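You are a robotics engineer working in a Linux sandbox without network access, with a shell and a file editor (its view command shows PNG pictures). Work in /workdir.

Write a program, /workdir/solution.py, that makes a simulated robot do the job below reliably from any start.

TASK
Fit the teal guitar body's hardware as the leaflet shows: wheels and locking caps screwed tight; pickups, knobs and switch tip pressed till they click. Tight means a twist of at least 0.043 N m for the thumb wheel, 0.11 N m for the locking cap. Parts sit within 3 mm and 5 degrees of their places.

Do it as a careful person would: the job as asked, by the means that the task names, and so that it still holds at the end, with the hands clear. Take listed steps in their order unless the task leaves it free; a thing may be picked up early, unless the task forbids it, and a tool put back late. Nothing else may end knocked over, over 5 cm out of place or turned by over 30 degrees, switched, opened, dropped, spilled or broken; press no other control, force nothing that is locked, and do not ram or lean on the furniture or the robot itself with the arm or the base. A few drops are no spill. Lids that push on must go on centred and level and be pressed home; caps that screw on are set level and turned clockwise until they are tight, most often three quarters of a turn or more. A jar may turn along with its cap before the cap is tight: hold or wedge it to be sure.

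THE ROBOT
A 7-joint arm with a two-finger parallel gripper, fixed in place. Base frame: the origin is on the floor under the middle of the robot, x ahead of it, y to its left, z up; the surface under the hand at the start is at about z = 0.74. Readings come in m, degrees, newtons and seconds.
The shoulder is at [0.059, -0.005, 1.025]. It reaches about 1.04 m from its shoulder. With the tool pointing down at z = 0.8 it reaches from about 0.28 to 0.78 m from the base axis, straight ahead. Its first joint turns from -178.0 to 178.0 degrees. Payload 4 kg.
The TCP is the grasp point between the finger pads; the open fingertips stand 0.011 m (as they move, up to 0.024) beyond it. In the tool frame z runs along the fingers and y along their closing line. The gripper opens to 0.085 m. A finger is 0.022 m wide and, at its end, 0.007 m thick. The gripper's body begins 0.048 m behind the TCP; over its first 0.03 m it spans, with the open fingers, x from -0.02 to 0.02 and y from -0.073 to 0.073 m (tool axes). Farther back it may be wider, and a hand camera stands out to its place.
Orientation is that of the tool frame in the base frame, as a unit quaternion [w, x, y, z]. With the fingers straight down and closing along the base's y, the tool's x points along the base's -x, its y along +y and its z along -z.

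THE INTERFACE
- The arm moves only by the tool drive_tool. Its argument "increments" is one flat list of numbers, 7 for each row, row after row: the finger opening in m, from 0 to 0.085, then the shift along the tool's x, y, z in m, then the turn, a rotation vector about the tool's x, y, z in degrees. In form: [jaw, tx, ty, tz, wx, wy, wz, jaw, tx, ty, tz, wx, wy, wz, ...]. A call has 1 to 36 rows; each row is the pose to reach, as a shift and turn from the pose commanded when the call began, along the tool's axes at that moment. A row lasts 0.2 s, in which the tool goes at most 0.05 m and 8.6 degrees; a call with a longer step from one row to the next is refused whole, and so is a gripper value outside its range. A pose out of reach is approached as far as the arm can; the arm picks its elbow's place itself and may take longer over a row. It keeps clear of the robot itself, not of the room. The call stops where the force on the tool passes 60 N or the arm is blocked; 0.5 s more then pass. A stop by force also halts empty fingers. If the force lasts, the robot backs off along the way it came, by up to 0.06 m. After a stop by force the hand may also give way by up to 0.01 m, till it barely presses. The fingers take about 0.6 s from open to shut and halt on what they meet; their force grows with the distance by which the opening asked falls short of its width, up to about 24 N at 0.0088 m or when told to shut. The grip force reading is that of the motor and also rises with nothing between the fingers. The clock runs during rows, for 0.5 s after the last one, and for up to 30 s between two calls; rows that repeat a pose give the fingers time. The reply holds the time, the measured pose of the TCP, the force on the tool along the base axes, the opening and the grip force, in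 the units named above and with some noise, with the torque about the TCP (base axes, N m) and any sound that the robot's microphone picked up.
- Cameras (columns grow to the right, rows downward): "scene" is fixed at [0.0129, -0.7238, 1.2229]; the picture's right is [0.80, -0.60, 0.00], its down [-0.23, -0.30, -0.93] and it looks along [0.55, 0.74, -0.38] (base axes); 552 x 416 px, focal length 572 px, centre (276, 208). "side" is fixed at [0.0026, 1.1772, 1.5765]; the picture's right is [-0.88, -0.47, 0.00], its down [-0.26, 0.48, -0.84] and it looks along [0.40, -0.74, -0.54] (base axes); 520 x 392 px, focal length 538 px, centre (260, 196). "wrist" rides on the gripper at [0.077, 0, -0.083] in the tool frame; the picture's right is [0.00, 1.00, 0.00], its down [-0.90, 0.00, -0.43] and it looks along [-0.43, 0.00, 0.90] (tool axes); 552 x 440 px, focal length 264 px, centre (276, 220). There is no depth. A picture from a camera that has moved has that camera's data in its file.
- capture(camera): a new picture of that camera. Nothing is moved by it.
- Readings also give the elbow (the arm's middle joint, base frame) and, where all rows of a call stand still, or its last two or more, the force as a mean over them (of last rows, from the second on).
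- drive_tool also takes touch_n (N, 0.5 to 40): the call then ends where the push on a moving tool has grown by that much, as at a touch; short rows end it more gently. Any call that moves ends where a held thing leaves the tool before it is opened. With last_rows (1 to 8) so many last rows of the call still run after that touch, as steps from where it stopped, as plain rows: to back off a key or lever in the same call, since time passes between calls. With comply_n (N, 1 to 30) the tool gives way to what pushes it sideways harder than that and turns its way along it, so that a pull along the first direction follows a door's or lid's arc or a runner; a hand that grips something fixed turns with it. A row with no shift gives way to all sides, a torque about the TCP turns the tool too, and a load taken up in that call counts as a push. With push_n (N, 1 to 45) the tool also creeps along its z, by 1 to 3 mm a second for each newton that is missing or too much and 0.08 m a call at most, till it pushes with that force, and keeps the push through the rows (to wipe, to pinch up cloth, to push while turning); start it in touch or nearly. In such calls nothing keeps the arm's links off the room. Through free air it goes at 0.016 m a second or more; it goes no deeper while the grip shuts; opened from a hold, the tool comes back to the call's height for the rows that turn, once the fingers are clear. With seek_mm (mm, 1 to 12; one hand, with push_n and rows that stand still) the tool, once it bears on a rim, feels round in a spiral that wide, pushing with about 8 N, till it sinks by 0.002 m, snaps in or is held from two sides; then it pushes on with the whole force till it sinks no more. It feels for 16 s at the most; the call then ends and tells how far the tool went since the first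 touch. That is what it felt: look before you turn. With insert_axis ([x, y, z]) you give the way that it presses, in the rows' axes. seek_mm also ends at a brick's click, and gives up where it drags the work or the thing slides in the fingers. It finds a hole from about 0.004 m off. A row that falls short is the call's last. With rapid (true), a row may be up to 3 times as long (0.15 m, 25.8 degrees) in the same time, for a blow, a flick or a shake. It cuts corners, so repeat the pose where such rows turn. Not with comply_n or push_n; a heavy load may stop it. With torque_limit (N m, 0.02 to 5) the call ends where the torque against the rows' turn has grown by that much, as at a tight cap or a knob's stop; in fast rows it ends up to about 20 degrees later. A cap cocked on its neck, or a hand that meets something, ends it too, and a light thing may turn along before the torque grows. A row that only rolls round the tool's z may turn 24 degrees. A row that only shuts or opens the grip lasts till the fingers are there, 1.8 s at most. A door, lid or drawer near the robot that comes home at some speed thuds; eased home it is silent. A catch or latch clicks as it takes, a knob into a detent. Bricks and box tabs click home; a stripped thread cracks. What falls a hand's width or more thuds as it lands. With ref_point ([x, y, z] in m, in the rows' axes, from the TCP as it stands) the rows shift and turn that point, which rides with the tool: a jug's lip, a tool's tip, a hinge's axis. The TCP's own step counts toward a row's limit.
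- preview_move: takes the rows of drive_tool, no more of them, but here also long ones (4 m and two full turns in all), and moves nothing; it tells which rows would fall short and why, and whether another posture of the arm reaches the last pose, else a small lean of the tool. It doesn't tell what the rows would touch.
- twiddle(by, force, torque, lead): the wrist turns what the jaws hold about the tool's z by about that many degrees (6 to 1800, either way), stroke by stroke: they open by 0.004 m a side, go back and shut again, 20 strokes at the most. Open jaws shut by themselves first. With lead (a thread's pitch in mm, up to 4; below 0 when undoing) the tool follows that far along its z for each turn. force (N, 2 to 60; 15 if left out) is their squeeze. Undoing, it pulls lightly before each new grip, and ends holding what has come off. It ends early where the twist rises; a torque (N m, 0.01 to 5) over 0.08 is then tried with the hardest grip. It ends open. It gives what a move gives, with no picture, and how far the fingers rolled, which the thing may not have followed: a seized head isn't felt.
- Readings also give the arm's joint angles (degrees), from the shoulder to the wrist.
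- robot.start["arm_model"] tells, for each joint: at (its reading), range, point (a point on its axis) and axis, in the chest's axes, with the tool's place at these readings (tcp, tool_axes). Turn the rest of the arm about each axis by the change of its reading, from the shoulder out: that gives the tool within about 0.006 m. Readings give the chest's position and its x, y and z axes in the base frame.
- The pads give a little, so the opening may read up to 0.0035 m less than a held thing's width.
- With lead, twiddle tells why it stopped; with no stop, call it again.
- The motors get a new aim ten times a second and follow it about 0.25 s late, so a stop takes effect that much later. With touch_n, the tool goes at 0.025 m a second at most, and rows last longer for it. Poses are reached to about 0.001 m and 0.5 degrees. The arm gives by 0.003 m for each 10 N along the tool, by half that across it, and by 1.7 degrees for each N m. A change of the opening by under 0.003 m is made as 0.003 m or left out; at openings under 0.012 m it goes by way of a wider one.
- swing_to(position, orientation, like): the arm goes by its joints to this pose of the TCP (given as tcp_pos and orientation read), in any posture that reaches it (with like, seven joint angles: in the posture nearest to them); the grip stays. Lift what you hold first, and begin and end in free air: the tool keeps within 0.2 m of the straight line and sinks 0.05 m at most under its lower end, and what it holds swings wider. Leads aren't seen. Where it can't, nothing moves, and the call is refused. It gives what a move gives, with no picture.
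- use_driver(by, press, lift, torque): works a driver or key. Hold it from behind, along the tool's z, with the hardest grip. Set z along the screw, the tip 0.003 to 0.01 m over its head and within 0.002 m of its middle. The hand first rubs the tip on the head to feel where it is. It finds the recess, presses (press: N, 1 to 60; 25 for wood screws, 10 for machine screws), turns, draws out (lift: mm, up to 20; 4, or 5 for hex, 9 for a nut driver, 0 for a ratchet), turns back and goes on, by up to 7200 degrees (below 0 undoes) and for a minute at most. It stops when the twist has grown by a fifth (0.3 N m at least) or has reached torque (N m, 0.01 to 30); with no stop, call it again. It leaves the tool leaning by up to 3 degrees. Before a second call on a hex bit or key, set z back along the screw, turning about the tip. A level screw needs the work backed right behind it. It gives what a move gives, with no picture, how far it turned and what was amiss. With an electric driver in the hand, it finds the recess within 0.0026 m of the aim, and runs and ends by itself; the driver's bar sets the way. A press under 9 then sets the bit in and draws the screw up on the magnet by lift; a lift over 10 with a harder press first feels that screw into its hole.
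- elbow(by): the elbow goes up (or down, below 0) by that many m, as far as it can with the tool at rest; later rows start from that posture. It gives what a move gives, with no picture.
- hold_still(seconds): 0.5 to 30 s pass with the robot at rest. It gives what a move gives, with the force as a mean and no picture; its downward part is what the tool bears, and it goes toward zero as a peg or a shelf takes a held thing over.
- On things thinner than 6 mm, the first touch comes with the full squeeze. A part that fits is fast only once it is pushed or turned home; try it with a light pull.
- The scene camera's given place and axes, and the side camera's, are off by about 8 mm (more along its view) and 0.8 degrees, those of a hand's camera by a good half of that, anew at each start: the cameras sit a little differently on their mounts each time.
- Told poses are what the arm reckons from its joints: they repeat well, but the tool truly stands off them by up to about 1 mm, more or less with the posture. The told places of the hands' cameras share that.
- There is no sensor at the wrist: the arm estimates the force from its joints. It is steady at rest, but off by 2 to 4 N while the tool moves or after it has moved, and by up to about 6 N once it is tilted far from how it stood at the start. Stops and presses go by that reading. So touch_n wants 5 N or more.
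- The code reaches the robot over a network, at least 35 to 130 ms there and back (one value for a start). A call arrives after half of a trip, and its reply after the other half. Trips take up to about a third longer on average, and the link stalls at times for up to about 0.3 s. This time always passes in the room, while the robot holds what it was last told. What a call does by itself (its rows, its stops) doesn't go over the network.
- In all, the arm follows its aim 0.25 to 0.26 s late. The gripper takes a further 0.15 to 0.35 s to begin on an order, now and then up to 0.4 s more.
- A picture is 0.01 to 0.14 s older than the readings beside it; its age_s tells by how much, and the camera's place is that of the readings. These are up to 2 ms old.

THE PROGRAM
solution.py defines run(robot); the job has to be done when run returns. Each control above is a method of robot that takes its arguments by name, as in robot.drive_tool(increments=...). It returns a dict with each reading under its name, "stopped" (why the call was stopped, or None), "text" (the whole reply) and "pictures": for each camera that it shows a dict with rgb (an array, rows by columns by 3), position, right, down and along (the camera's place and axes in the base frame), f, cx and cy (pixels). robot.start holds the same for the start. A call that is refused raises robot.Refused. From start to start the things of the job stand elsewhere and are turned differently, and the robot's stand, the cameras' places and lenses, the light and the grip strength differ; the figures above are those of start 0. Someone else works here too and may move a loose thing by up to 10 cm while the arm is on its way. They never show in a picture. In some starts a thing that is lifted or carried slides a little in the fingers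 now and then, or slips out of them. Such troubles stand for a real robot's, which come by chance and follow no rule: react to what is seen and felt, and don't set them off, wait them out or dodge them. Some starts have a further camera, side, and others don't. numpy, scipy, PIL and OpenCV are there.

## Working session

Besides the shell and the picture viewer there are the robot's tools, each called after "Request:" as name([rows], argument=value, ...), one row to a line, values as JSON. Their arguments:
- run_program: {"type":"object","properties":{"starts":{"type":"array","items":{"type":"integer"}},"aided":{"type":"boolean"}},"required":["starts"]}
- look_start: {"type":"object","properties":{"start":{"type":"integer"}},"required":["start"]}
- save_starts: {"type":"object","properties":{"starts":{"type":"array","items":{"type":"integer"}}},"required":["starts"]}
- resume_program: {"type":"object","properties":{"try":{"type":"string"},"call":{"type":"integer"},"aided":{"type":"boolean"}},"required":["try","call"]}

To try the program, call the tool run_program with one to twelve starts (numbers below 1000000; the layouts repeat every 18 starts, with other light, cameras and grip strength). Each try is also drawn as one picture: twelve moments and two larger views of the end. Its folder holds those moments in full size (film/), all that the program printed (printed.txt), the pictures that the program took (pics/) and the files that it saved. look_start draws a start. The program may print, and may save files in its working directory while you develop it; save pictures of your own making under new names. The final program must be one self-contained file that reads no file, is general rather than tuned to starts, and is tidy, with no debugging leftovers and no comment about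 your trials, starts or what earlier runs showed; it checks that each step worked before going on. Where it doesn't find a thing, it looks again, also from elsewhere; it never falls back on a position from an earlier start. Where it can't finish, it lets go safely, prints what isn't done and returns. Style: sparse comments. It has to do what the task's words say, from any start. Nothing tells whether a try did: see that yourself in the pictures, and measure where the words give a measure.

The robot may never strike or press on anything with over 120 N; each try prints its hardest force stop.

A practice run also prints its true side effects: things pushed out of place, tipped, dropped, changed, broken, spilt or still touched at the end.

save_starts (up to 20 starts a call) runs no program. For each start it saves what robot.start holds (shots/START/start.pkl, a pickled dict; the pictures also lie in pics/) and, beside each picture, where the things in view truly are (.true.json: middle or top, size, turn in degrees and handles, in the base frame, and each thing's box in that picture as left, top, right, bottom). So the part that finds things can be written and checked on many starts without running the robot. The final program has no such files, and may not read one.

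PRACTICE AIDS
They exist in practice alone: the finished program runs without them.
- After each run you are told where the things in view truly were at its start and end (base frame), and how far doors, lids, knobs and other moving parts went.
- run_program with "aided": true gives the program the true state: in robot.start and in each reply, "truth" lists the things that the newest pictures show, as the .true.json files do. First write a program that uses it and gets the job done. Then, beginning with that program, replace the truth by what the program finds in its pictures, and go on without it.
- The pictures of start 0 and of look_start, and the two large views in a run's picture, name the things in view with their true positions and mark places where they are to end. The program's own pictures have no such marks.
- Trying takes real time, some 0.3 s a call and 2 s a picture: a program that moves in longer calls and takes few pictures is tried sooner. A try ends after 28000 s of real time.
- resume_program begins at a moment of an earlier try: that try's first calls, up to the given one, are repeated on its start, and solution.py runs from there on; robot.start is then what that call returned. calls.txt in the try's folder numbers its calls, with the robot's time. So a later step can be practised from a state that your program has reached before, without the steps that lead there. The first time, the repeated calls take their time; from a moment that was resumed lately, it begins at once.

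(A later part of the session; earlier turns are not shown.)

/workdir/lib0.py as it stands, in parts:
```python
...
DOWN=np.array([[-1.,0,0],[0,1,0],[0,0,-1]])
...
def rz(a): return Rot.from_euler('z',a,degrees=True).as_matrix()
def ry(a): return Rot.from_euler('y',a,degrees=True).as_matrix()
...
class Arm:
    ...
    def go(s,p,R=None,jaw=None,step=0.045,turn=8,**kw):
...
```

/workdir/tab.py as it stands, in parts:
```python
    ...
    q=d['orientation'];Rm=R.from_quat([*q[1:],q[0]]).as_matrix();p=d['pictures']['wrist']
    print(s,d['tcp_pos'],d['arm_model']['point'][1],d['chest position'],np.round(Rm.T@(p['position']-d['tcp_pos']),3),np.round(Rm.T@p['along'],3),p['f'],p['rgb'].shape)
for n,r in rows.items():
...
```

View /workdir/v/leafall.png

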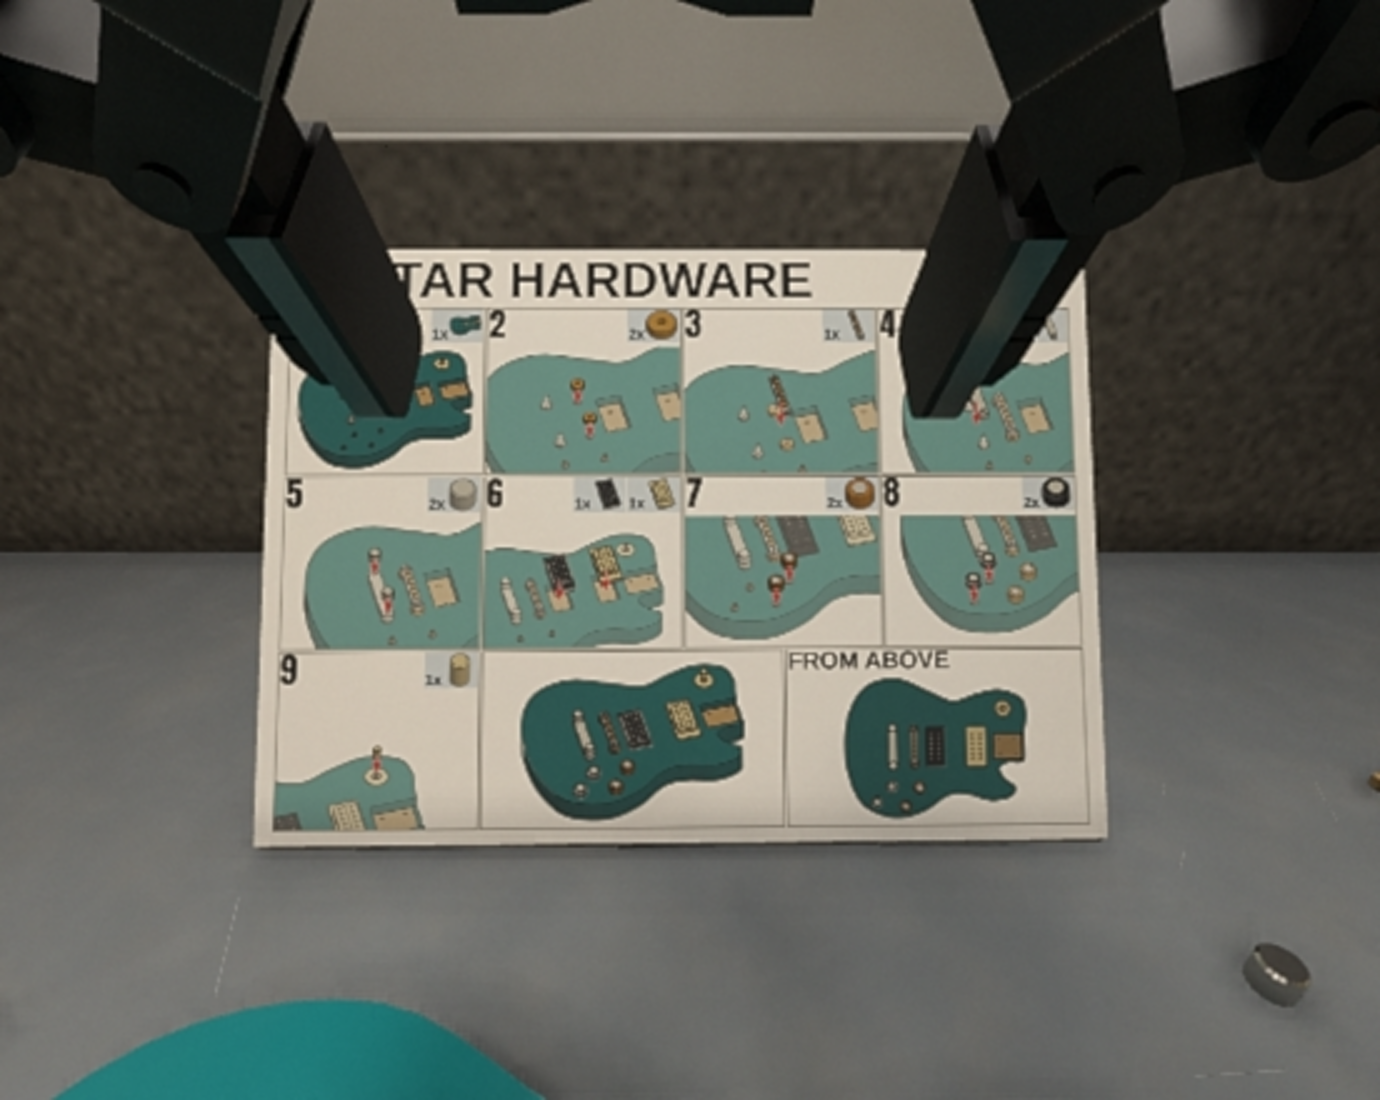

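View /workdir/v/leaf.png

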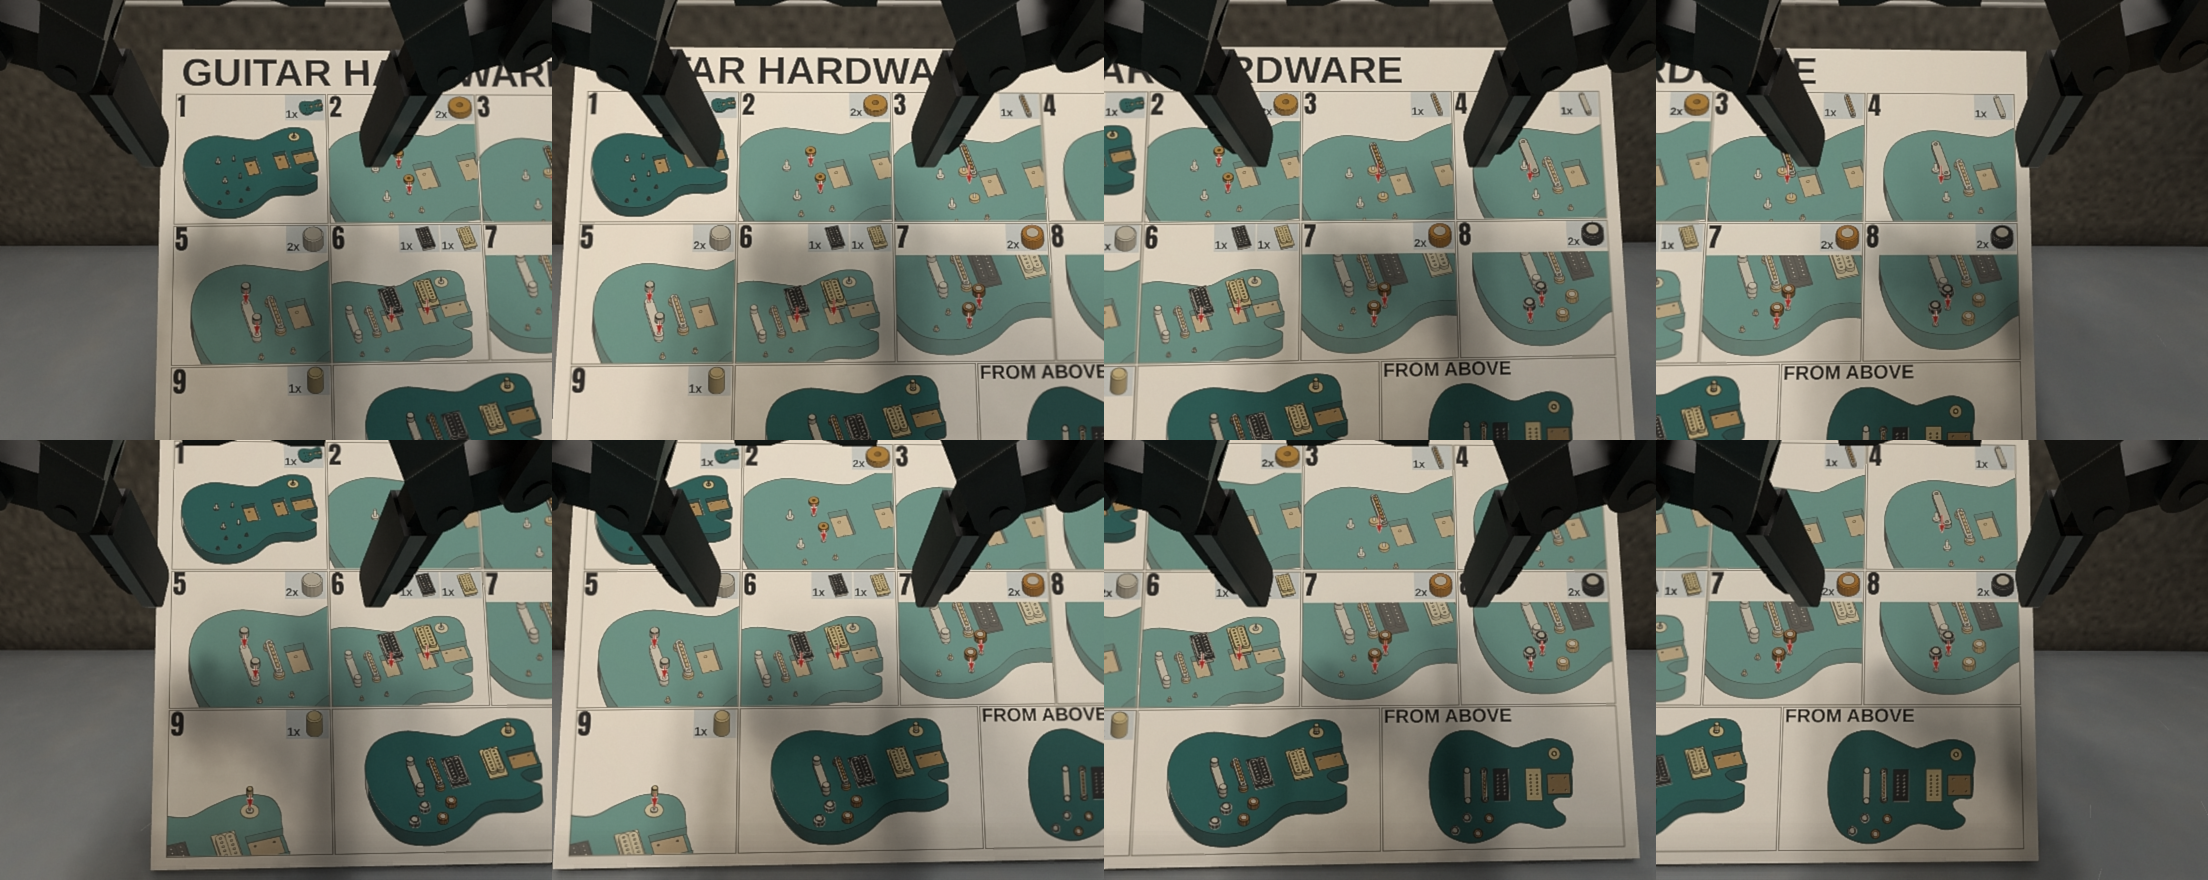

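```bash
cd /workdir; cat >> lib0.py <<'E'
CAM=np.array([0.077,0,-0.083]); ALONG=np.array([-0.43,0,0.903])
def view(target,dist,yaw=0,pitch=0,lead=12):
    R=rz(yaw)@ry(pitch)@DOWN
    ray=ry(-lead*-1)@ALONG
    return np.array(target)-R@(CAM+ray*dist),R
def things(d,name): return [t for t in d['truth'] if t['name']==name]
E
cat lib0.py > solution.py; cat >> solution.py <<'E'
def run(robot):
    a=Arm(robot)
    T=robot.start['truth']
    b=things(robot.start,'guitar body')[0]
    c=np.array(b['centre']); 
    k=0
    def look(t,dist,yaw,pitch,name):
        p,R=view(t,dist,yaw,pitch)
        a.go([a.p[0],a.p[1],max(a.p[2],0.9)]); a.go([p[0],p[1],max(p[2],0.9)],R); d=a.go(p,R)
        print(name,np.round(a.p-p,4),d['stopped'])
        s=robot.capture(camera='wrist'); s['reading']=d
        pickle.dump(s,open(f'{name}.pkl','wb'))
    for yaw in (0,-60,60):
        look([c[0],c[1],0.785],0.3,yaw,10,f'body{k}');k+=1
    for t in ([c[0],c[1]+0.08,0.785],[c[0]-0.09,c[1]+0.11,0.785],[c[0],c[1]-0.05,0.785],[c[0]+0.07,c[1]-0.15,0.785]):
        for yaw,pitch in ((0,13),(0,-25),(80,-25)):
            look(t,0.16,yaw,pitch,f'body{k}');k+=1
    k=0
    for t in T:
        if t['name'] in ('guitar body','guitar leaflet') or 'board' in t['name'] or 'plug' in t['name']: continue
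        for yaw,pitch in ((0,13),(np.sign(t['centre'][1])*40,-25)):
            look(t['centre'],0.15,yaw,pitch,f'part{k:02d}'); k+=1
E
```

```text
(no output)
```

Request:
run_program(starts=[5], aided=true)

```text
start 5: the program ran to its end; ended at 200 s after 164 calls; force stops 0; side effects: none; picture: runs/003_start5/film.png
truly, at the start (base frame, m): guitar body middle [0.462, 0.032, 0.773], turned -93.0 degrees; saddle bridge middle [0.508, 0.298, 0.755], turned -127.0 degrees; stop tailpiece middle [0.362, -0.252, 0.755], turned -172.0 degrees; thumb wheel middle [0.625, 0.279, 0.744], turned 26.0 degrees; locking cap middle [0.483, -0.315, 0.756], turned -90.0 degrees; thumb wheel middle [0.48, 0.373, 0.753], turned -90.0 degrees; locking cap middle [0.65, -0.232, 0.747], turned -122.0 degrees; guitar pickup middle [0.508, -0.241, 0.764], turned -90.0 degrees; guitar pickup middle [0.442, 0.497, 0.755], turned 178.0 degrees; volume knob middle [0.389, -0.403, 0.747], turned -38.0 degrees; volume knob middle [0.626, -0.329, 0.747], turned 178.0 degrees; tone knob middle [0.406, 0.396, 0.756], turned -142.0 degrees; tone knob middle [0.326, 0.413, 0.752], turned 3.0 degrees; switch tip middle [0.491, -0.287, 0.755], turned -5.0 degrees; guitar leaflet middle [0.811, 0.008, 0.873], turned -89.0 degrees
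truly, at the end (base frame, m): guitar body middle [0.462, 0.032, 0.773], turned -93.0 degrees; saddle bridge middle [0.508, 0.298, 0.755], turned -127.0 degrees; stop tailpiece middle [0.362, -0.252, 0.755], turned -172.0 degrees; thumb wheel middle [0.625, 0.279, 0.744], turned 26.0 degrees; locking cap middle [0.483, -0.315, 0.756], turned -90.0 degrees; thumb wheel middle [0.48, 0.373, 0.753], turned -90.0 degrees; locking cap middle [0.65, -0.232, 0.747], turned -122.0 degrees; guitar pickup middle [0.508, -0.241, 0.764], turned -90.0 degrees; guitar pickup middle [0.442, 0.497, 0.755], turned 178.0 degrees; volume knob middle [0.389, -0.403, 0.747], turned -38.0 degrees; volume knob middle [0.626, -0.329, 0.747], turned 178.0 degrees; tone knob middle [0.406, 0.396, 0.756], turned -142.0 degrees; tone knob middle [0.326, 0.413, 0.752], turned 3.0 degrees; switch tip middle [0.491, -0.287, 0.755], turned -5.0 degrees; brown hardware board middle [0.443, -0.275, 0.744], turned -90.0 degrees; green mini plug middle [0.544, -0.382, 0.754], turned -90.0 degrees
body0 [-0.0004 -0.0003  0.0002] None
body1 [0.0002 0.0001 0.0006] None
body2 [-0.0004 -0.0006 -0.0005] None
body3 [ 0.0001  0.0002 -0.0003] None
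body4 [-0.      0.001  -0.0003] None
body5 [-0.0017  0.0003  0.0277] None
body6 [-0.001   0.0007 -0.0004] None
body7 [-0.001   0.0001 -0.0002] None
body8 [-0.     -0.0001  0.0004] None
body9 [-0.0006 -0.0002 -0.0008] None
body10 [-0.0006  0.0005 -0.0003] None
body11 [-0.0012  0.0011  0.0313] None
body12 [ 0.0001 -0.0009 -0.0001] None
body13 [ 0.0006 -0.0003  0.0002] None
body14 [ 0.0021 -0.0032  0.0308] None
part00 [-0.0003 -0.0002  0.0006] None
part01 [-0.      0.0004  0.0008] None
part02 [-0.0006 -0.0001 -0.0007] None
part03 [ 0.001   0.0016 -0.0006] None
part04 [-0.0089 -0.0121  0.0463] None
part05 [-0.0007  0.0005 -0.0002] None
part06 [0.0006 0.     0.001 ] None
part07 [ 0.0001 -0.0005 -0.0011] None
part08 [0.0013 0.     0.0003] None
part09 [-0.0004  0.0007 -0.0001] None
part10 [-0.0301  0.0826  0.0983] None
part11 [ 0.0002 -0.0005  0.0007] None
part12 [-0.0007 -0.0007 -0.0008] None
part13 [-0.      0.0012  0.    ] None
part14 [-0.0008  0.0008  0.0012] None
part15 [-0.0003  0.0007 -0.0005] None
part16 [-0.0016  0.0396  0.0777] None
part17 [ 0.0007 -0.0003 -0.0001] None
part18 [-0.0736 -0.0219  0.0988] None
part19 [-0.      0.0001  0.0002] None
part20 [0.0007 0.0005 0.0005] None
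part21 [-0.0008 -0.0001  0.    ] None
part22 [-0.     -0.0001 -0.0009] None
part23 [-0.0011  0.0004 -0.0003] None
part24 [ 0.0009  0.0001 -0.0012] None
part25 [0.0003 0.0002 0.0003] None
```

```bash
cd /workdir; cat > mont.py <<'E'
import cv2,numpy as np
def mont(ims,cols,path,labels=None):
    h=max(i.shape[0] for i in ims); w=max(i.shape[1] for i in ims)
    rows=(len(ims)+cols-1)//cols
    M=np.zeros((rows*h,cols*w,3),np.uint8)
    for k,i in enumerate(ims):
        if i.ndim==2: i=np.dstack([i]*3)
        i=np.ascontiguousarray(i[...,::-1]).astype(np.uint8)
        if labels is not None: cv2.putText(i,str(labels[k]),(3,14),0,0.45,(0,255,255),1)
        M[k//cols*h:k//cols*h+i.shape[0],k%cols*w:k%cols*w+i.shape[1]]=i
    cv2.imwrite(path,M)
def proj(p,X):
    d=np.asarray(X)-p['position']; z=d@p['along']
    return np.stack([p['cx']+p['f']*(d@p['right'])/z,p['cy']+p['f']*(d@p['down'])/z],-1)
def crop(im,c,r,s):
    return cv2.warpAffine(im,np.array([[s,0,-(c[0]-r)*s],[0,s,-(c[1]-r)*s]],float),(int(2*r*s),int(2*r*s)),flags=cv2.INTER_CUBIC)
E
python3 -c "
from mont import *
import pickle
L=lambda n:pickle.load(open(f'runs/003_start5/{n}.pkl','rb'))
mont([L(f'body{k}')['pictures']['wrist']['rgb'] for k in (0,1,3,4,5,7,9,10,13)],3,'v/a.png')
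T=[t for t in L('body0')['truth']]
import json
T=[t for t in json.load(open('shots/5/pics/000_scene.true.json'))['things']]
T={tuple(t['centre']):t for c in ('scene','wrist','side') for t in json.load(open(f'shots/5/pics/000_{c}.true.json'))['things']}
ims=[]
for k in range(26):
    p=L(f'part{k:02d}')['pictures']['wrist']
    t=min(T.values(),key=lambda t:np.linalg.norm(proj(p,t['centre'])-[276,165]) if (np.array(t['centre'])-p['position'])@p['along']>0 else 1e9)
    r=90 if t['size'][1]>0.05 else 36
    ims.append(crop(p['rgb'],proj(p,t['centre']),r,135/r))
mont(ims,7,'v/b.png',range(26))
"
```

```text
(no output)
```

View /workdir/v/a.png

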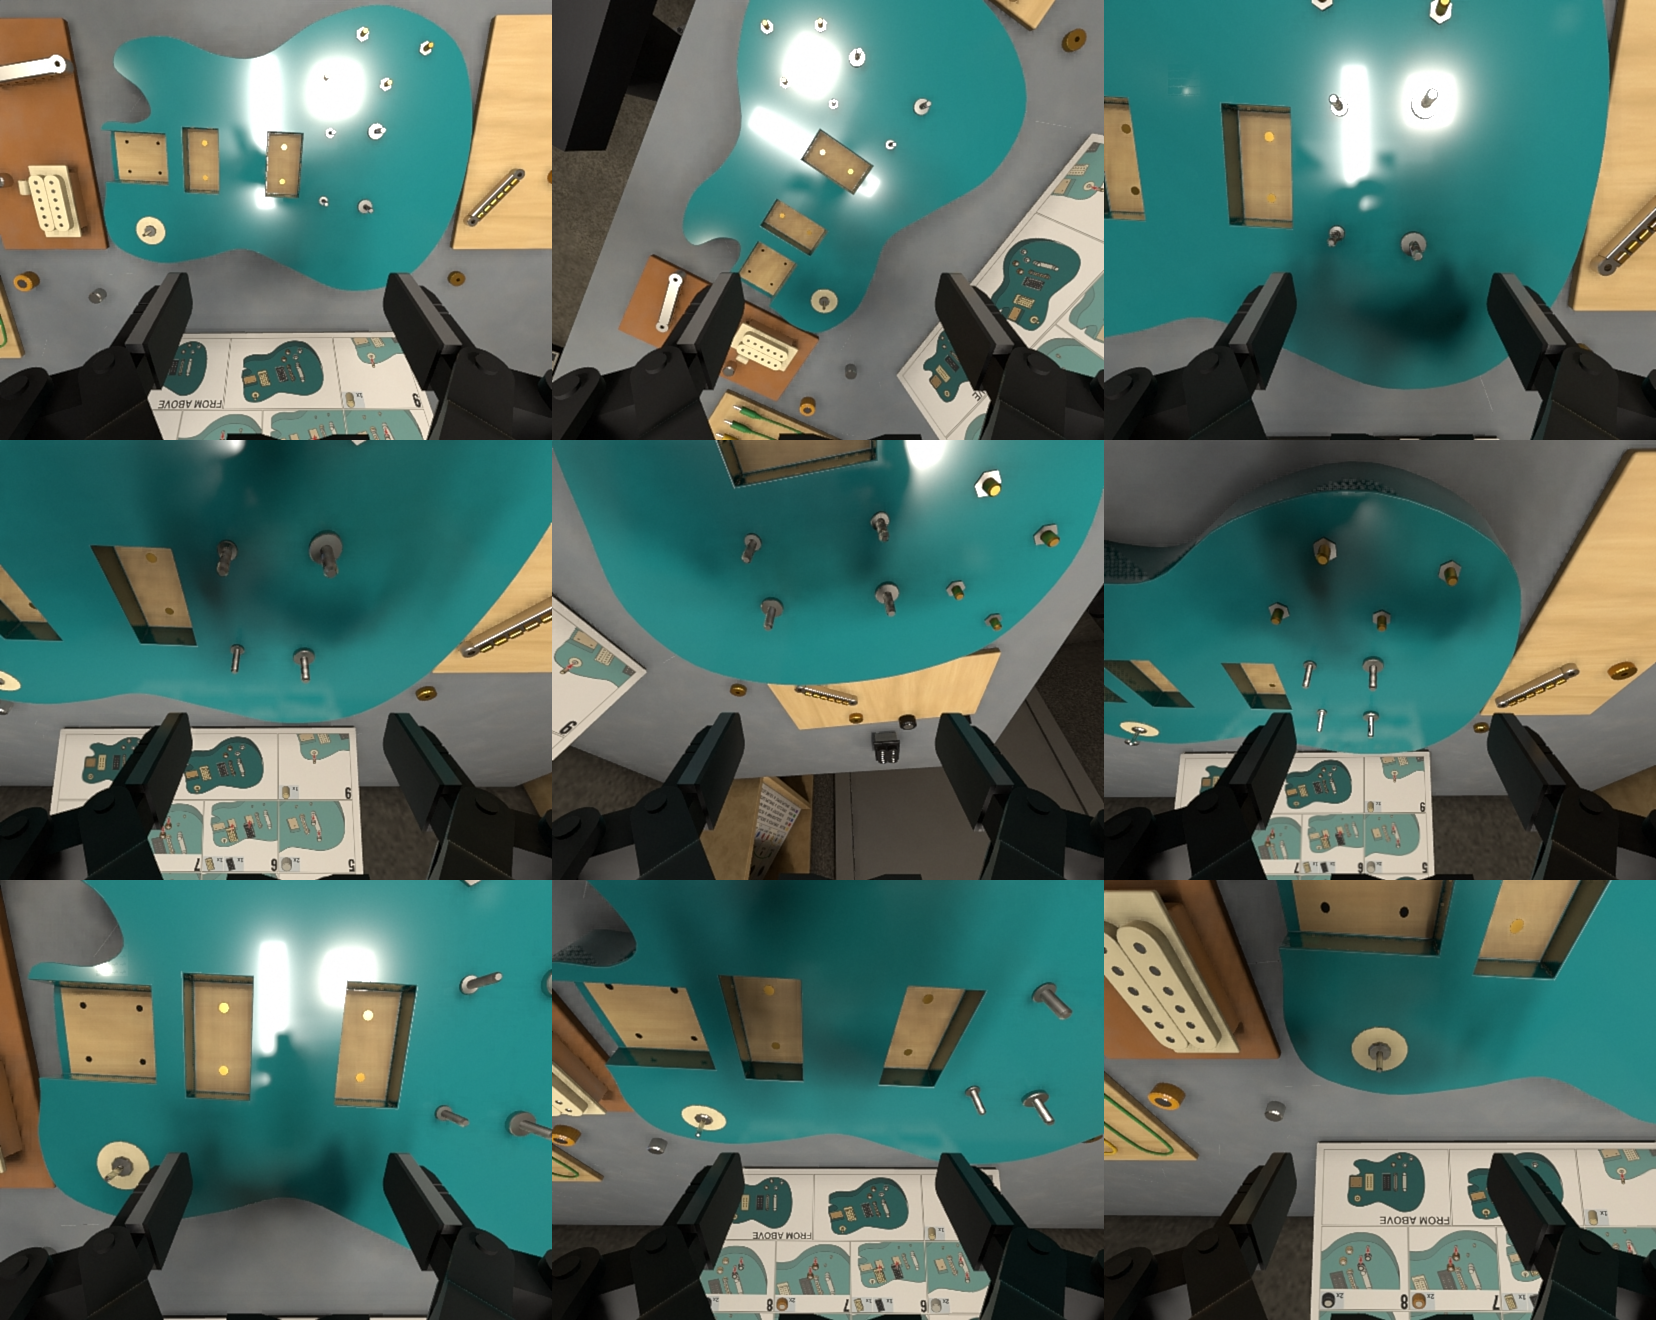

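View /workdir/v/b.png

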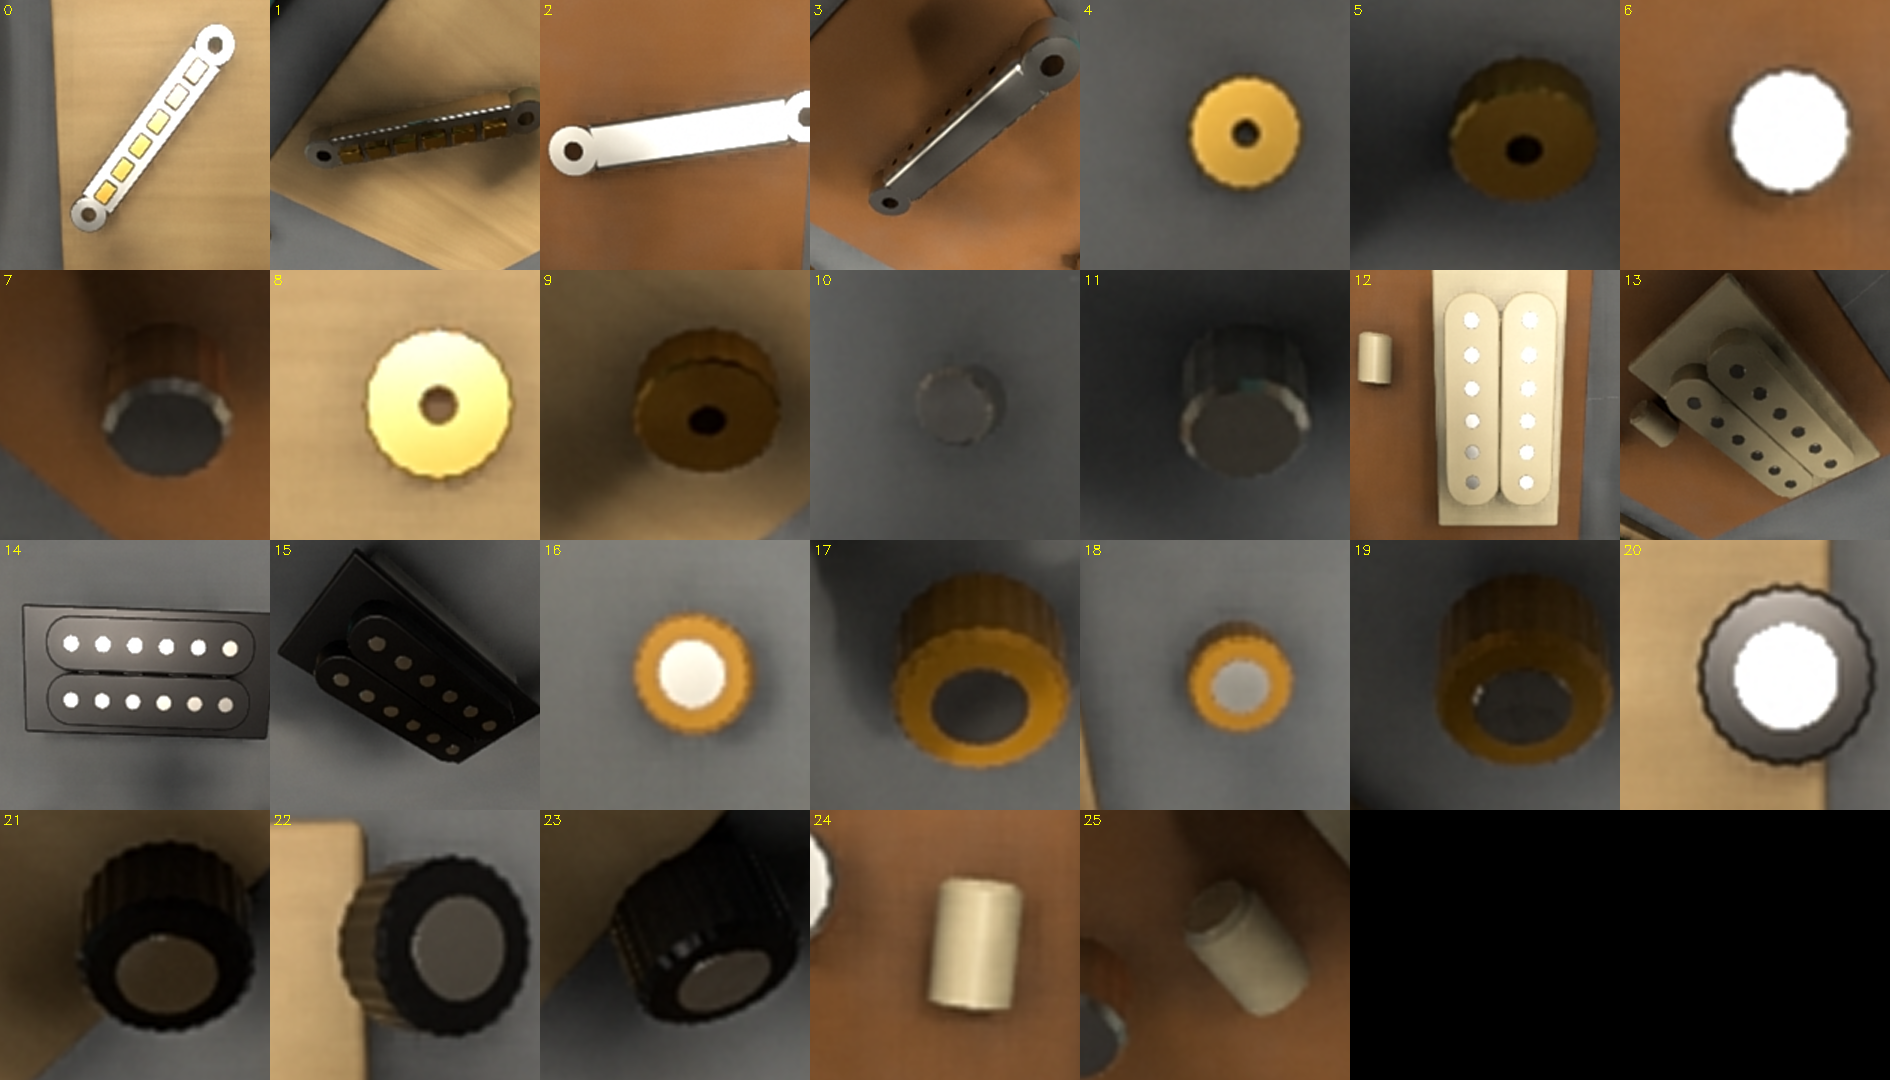

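```bash
cd /workdir; cat > geo1.py <<'E'
from mont import *
import pickle
from lib0 import rz
L=lambda n:pickle.load(open(f'runs/003_start5/{n}.pkl','rb'))
c=np.array([0.462,0.032,0.785]);Rb=rz(-93)
def ortho(p,z,res=0.0005,ur=(-0.22,0.22),vr=(-0.17,0.17)):
    u,v=np.meshgrid(np.arange(*ur,res),np.arange(*vr,res)[::-1])
    X=np.stack([u,v,0*u+z],-1)@Rb.T+c
    q=(proj(p,X)-0.5).astype(np.float32)
    return cv2.remap(p['rgb'],q[...,0],q[...,1],cv2.INTER_CUBIC)
if __name__=='__main__':
    mont([ortho(L(f'body{k}')['pictures']['wrist'],0) for k in (0,1,2,9)],2,'v/a.png')
E
python3 geo1.py
```

```text
(no output)
```

View /workdir/v/a.png

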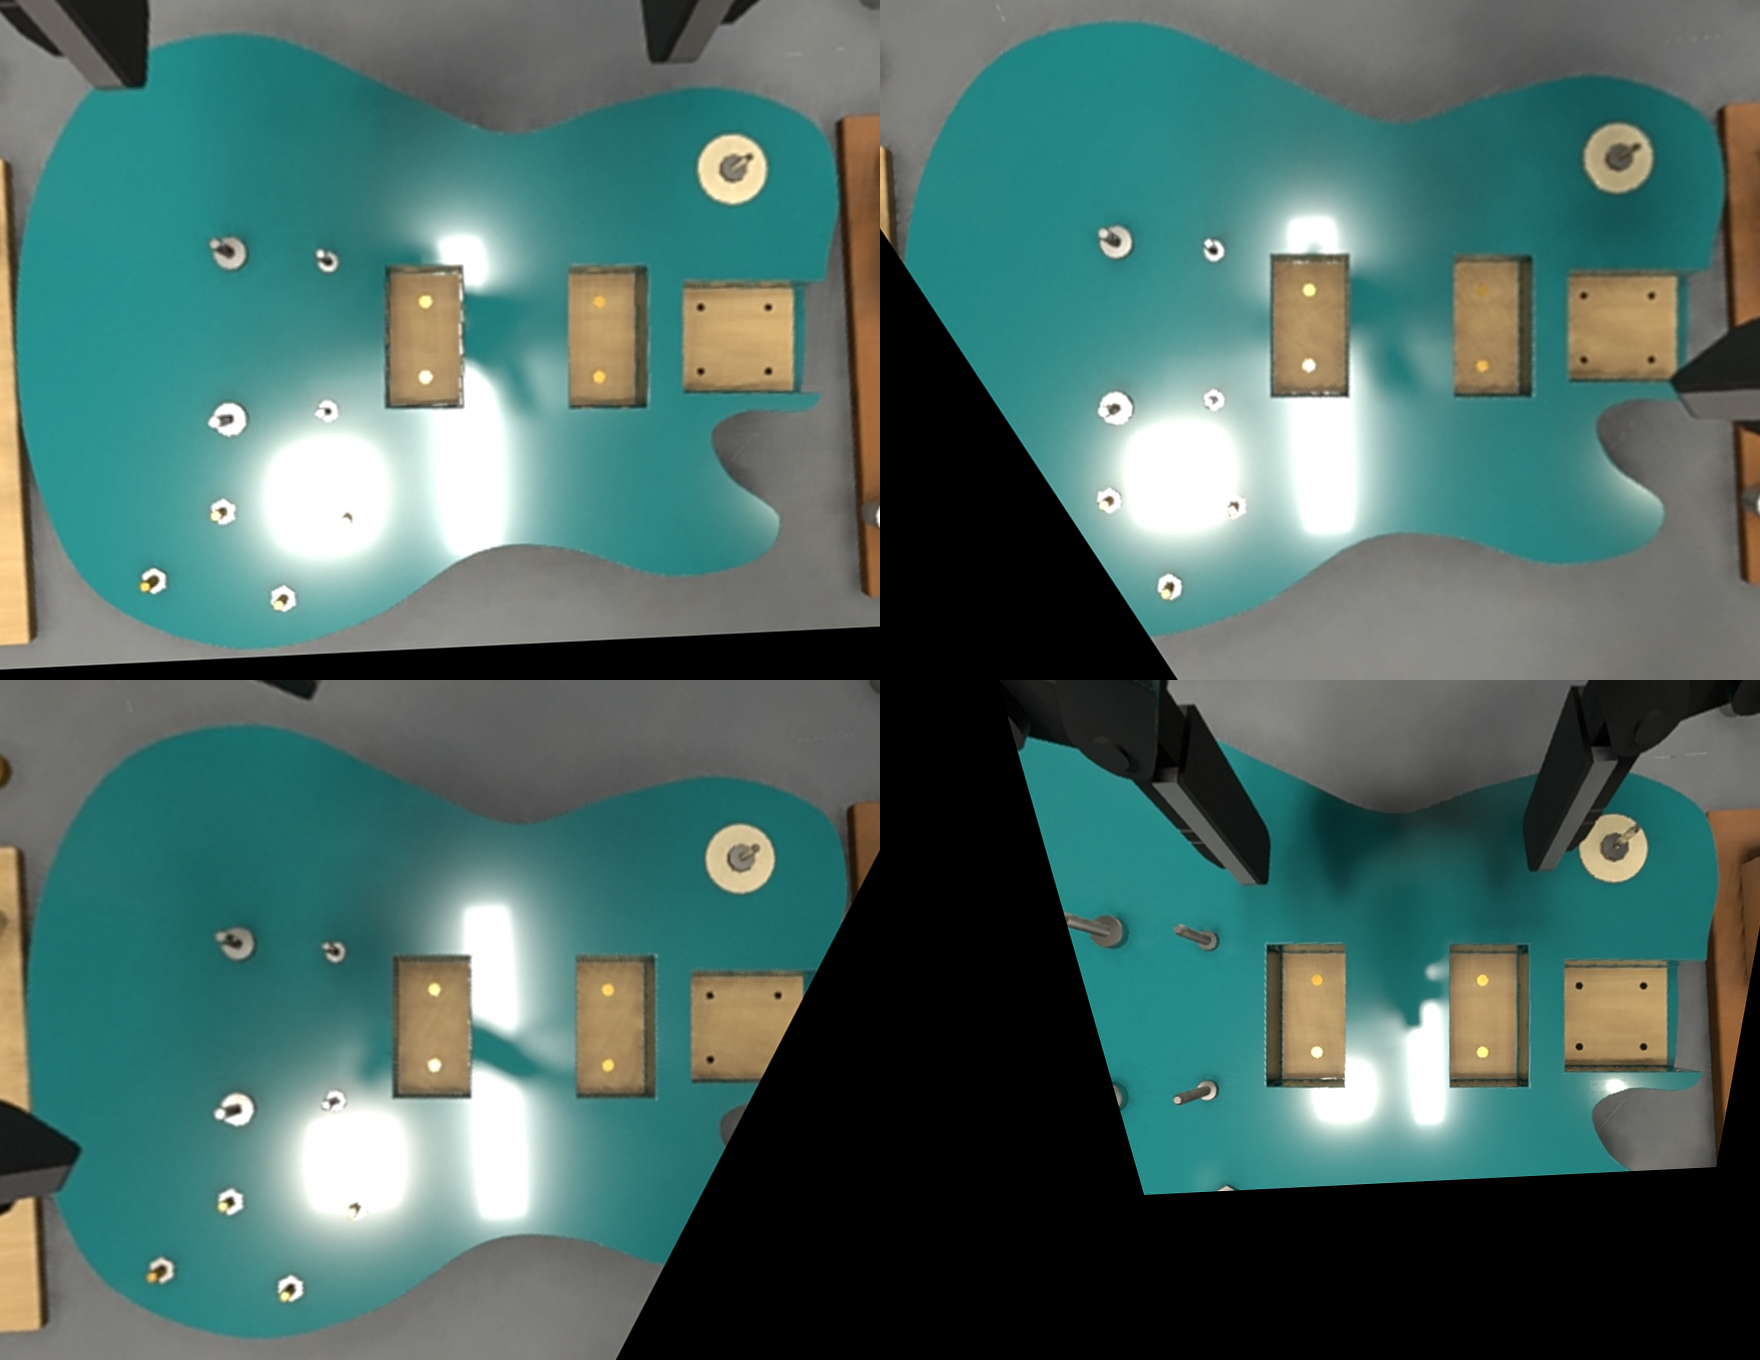

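```bash
cd /workdir; cat > ba.py <<'E'
import numpy as np,cv2,pickle
from scipy.spatial.transform import Rotation as Rot
from scipy.optimize import least_squares
from lib0 import rz
from mont import mont
class V:
    def __init__(s,p):
        s.rgb=p['rgb']; s.im=p['rgb'].astype(np.float32); s.c0=np.array(p['position'])
        s.R0=Rot.from_matrix(np.array([p['right'],p['down'],p['along']]).T).as_matrix(); s.f=p['f']; s.cxy=np.array([p['cx']-.5,p['cy']-.5]); s.set(np.zeros(6))
    def set(s,m,e=np.zeros(6)):
        s.c=s.c0+s.R0@m[:3]+e[:3]; s.R=Rot.from_rotvec(e[3:]).as_matrix()@s.R0@Rot.from_rotvec(m[3:6]).as_matrix()
    def proj(s,X):
        d=(X-s.c)@s.R
        return s.cxy+s.f*d[...,:2]/np.maximum(d[...,2:],1e-3)
    def samp(s,q):
        q=q.astype(np.float32); return cv2.remap(s.im,q[...,0],q[...,1],cv2.INTER_CUBIC,borderMode=cv2.BORDER_REPLICATE)
    def free(s,q):
        u,v=q[...,0],q[...,1]
        return (u>4)&(u<547)&(v>4)&((v<250)|((abs(u-276)<65)&(v<380)))
def rect(cx,cy,w,h,z,n=14,sides=(0,1,2,3)):
    t=np.linspace(-.85,.85,n);o=np.ones(n);P=[];N=[]
    for k,(a,b,nx,ny) in enumerate(((o,t,1,0),(-o,t,-1,0),(t,o,0,1),(t,-o,0,-1))):
        if k in sides: P.append(np.c_[cx+a*w/2,cy+b*h/2,z*o]);N.append(np.c_[nx*o,ny*o,0*o])
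    return np.vstack(P),np.vstack(N)
def circ(cx,cy,r,z,n=24):
    a=np.arange(n)*2*np.pi/n;N=np.c_[np.cos(a),np.sin(a),0*a]
    return N*r+[cx,cy,z],N
def normals(v,P,N):
    T=np.cross([0,0,1.],N); q=v.proj(P); t=v.proj(P+T*1e-4)-q; n=np.c_[t[:,1],-t[:,0]]; n/=np.linalg.norm(n,axis=1)[:,None]+1e-12
    n*=np.sign(((v.proj(P+N*1e-4)-q)*n).sum(1))[:,None]
    return q,n
def edges(v,q,n,r,teal=None):
    s=np.arange(-r-3,r+3.01,.25); t=np.c_[-n[:,1],n[:,0]]
    pr=sum(v.samp(q[:,None]+n[:,None]*s[None,:,None]+t[:,None]*k) for k in (-1,0,1))/3
    if teal is not None:
        c=((pr[...,1]+pr[...,2])/2-pr[...,0]); g=(c[:,4:]-c[:,:-4])*teal[:,None]
    else: g=np.linalg.norm(pr[:,4:]-pr[:,:-4],axis=2)
    s=s[2:-2]
    k=np.argmax(g*np.exp(-.5*(s/r)**2)*(abs(s)<=r),1); i=np.arange(len(k))
    for _ in range(3): k=k+np.argmax(np.stack([g[i,np.clip(k+d,0,len(s)-1)] for d in(-1,0,1)],1),1)-1
    k=np.clip(k,3,len(s)-4); w=np.stack([np.maximum(g[i,k+d]-.5*g[i,k],0) for d in range(-3,4)],1)
    off=s[k]+.25*(w@np.arange(-3,4))/(w.sum(1)+1e-9)
    return q+n*off[:,None],g[i,k]
E
cat > geo2.py <<'E'
from ba import *
L=lambda n:pickle.load(open(f'runs/003_start5/{n}.pkl','rb'))
vs=[V(L(f'body{k}')['pictures']['wrist']) for k in range(15)]
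def model(g):
    parts=[rect(0,0,g[0],g[1],0),rect(g[2],0,g[0],g[1],0),rect(g[3]+.025,0,.05,g[4],0,sides=(1,2,3)),circ(g[5],g[6],g[7],.001)]
    return np.vstack([p[0] for p in parts]),np.vstack([p[1] for p in parts])
x=np.r_[np.zeros(6),.464,.040,.785,np.radians(-93),.039,.071,.0915,.129,.056,.1535,.0835,.017,0,np.zeros(6*len(vs))]
def setup(x):
    for i,v in enumerate(vs): v.f=264.1*(1+x[18]); v.set(x[:6],x[19+6*i:25+6*i])
    P,N=model(x[10:18]); Rb=rz(np.degrees(x[9])); return P@Rb.T+x[6:9],N@Rb.T
for r in (14,10,6,4,3,2,2):
    P,N=setup(x); obs=[]
    for v in vs:
        q,n=normals(v,P,N); e,g=edges(v,q,n,r,np.ones(len(q))); ok=v.free(q)&(g>12); obs.append((ok,e[ok],n[ok]))
    x0=x.copy()
    def res(x):
        P,N=setup(x)
        return np.concatenate([((v.proj(P[ok])-e)*n).sum(1) for v,(ok,e,n) in zip(vs,obs)]+[x[19:]/np.tile([5e-4]*3+[1e-3]*3,len(vs))*(1 if r<5 else 10),(x[10:18]-x0[10:18])*(1e5 if r>5 else 1),[x[18]*(1e4 if r>5 else 1)]])
    s=least_squares(res,x,loss='soft_l1',f_scale=.3,x_scale=1e-3,max_nfev=12); x=s.x
    print(r,np.median(abs(s.fun[:-100])).round(3),(x[:19]*1e3).round(2))
print((x[19:].reshape(-1,6)*1e3).round(2))
setup(x); pickle.dump((x,vs),open('geo2.pkl','wb'))
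E
time python3 geo2.py
```

```text
14 0.244 [-4.78000e+00 -7.50000e-01  3.39000e+00  6.00000e-02 -2.53000e+00
  2.60000e-01  4.64260e+02  3.37600e+01  7.81720e+02 -1.62322e+03
  3.92500e+01  7.10500e+01  9.14900e+01  1.29000e+02  5.60000e+01
  1.53500e+02  8.35000e+01  1.70000e+01 -0.00000e+00]
10 0.243 [-4.9000e+00 -8.5000e-01  3.3300e+00 -4.5000e-01 -3.7800e+00  1.0000e-01
  4.6422e+02  3.3430e+01  7.8180e+02 -1.6232e+03  3.9260e+01  7.1060e+01
  9.1490e+01  1.2900e+02  5.6000e+01  1.5350e+02  8.3500e+01  1.7050e+01
  0.0000e+00]
6 0.229 [-4.33000e+00 -1.19000e+00  3.29000e+00 -1.72000e+00 -5.96000e+00
 -2.10000e-01  4.64170e+02  3.34600e+01  7.81690e+02 -1.62371e+03
  3.92600e+01  7.10600e+01  9.15000e+01  1.29010e+02  5.60000e+01
  1.53500e+02  8.35000e+01  1.70600e+01  0.00000e+00]
4 0.168 [-4.30000e+00 -1.13000e+00  3.21000e+00 -8.90000e-01 -5.96000e+00
  1.10000e-01  4.64010e+02  3.37900e+01  7.81390e+02 -1.62466e+03
  3.95700e+01  7.14900e+01  9.19600e+01  1.29700e+02  5.63100e+01
  1.53990e+02  8.39700e+01  1.73200e+01 -2.19000e+00]
3 0.209 [-4.34000e+00 -1.15000e+00  3.15000e+00 -1.15000e+00 -5.96000e+00
  2.10000e-01  4.64050e+02  3.37700e+01  7.81410e+02 -1.62489e+03
  3.95800e+01  7.15000e+01  9.19600e+01  1.29700e+02  5.62900e+01
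  1.53980e+02  8.39700e+01  1.73300e+01 -2.08000e+00]
2 0.211 [-4.36000e+00 -1.12000e+00  3.16000e+00 -9.40000e-01 -5.94000e+00
  2.10000e-01  4.64030e+02  3.37500e+01  7.81400e+02 -1.62482e+03
  3.95800e+01  7.15100e+01  9.19600e+01  1.29700e+02  5.63000e+01
  1.54000e+02  8.39900e+01  1.73300e+01 -2.12000e+00]
2 0.211 [-4.39000e+00 -1.05000e+00  3.20000e+00 -7.20000e-01 -5.81000e+00
  2.20000e-01  4.64030e+02  3.37500e+01  7.81430e+02 -1.62477e+03
  3.95800e+01  7.15100e+01  9.19800e+01  1.29710e+02  5.62900e+01
  1.54020e+02  8.39900e+01  1.73300e+01 -2.53000e+00]
[[ 0.02  0.12  0.1   0.21 -0.02  0.3 ]
 [-0.1   0.41  1.28  0.27  0.16  0.15]
 [ 0.04  0.34 -0.26  0.81 -0.02  0.19]
 [ 0.07 -0.16 -0.03 -0.1  -0.04  0.07]
 [ 0.28  0.02 -0.59  0.01  0.    0.05]
 [-0.02 -0.    0.   -0.    0.02 -0.01]
 [-0.    0.    0.    0.    0.   -0.  ]
 [ 0.07 -0.04 -0.05  0.37  0.   -0.09]
 [-0.   -0.09 -0.01 -0.04  0.01 -0.03]
 [-0.13 -0.15  0.04 -0.08  0.04  0.6 ]
 [ 0.24 -0.04 -0.05 -0.01  0.64 -0.07]
 [-0.21  0.04  0.12  0.42  0.08 -0.49]
 [ 0.05  0.01 -0.06 -0.09 -0.12  0.12]
 [-0.11  0.01  0.01 -0.    0.09 -0.1 ]
 [-0.09 -0.07  0.12  0.16 -0.   -1.06]]
real	0m6.362s
user	0m10.912s
sys	0m0.294s
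```

```bash
cd /workdir; cat > geo3.py <<'E'
from ba import *
x,vs=pickle.load(open('geo2.pkl','rb'))
Rb=rz(np.degrees(x[9]));c=x[6:9]
W=lambda P:np.asarray(P,float)@Rb.T+c
def ortho(v,z,res,ur,vr):
    u,w=np.meshgrid(np.arange(*ur,res),np.arange(vr[1],vr[0],-res))
    return np.clip(v.samp(v.proj(W(np.stack([u,w,0*u+z],-1)))),0,255).astype(np.uint8)
if __name__=='__main__':
    feats=[(-.0485,.0375),(-.0485,-.0375),(-.098,.041),(-.098,-.041),(-.040,-.090),(-.071,-.130),(-.101,-.088),(-.136,-.122),(.154,.084)]
    ims=[];lab=[]
    for k in (0,3,4,5,6,7,8,13):
        for j,(a,b) in enumerate(feats):
            im=ortho(vs[k],.001,.0002,(a-.02,a+.0199),(b-.0199,b+.02))
            im[100,::4]=(255,0,0);im[::4,100]=(255,0,0)
            ims.append(im);lab.append(f'{k}:{j}')
    mont(ims,9,'v/a.png',lab)
E
python3 geo3.py
```

```text
(no output)
```

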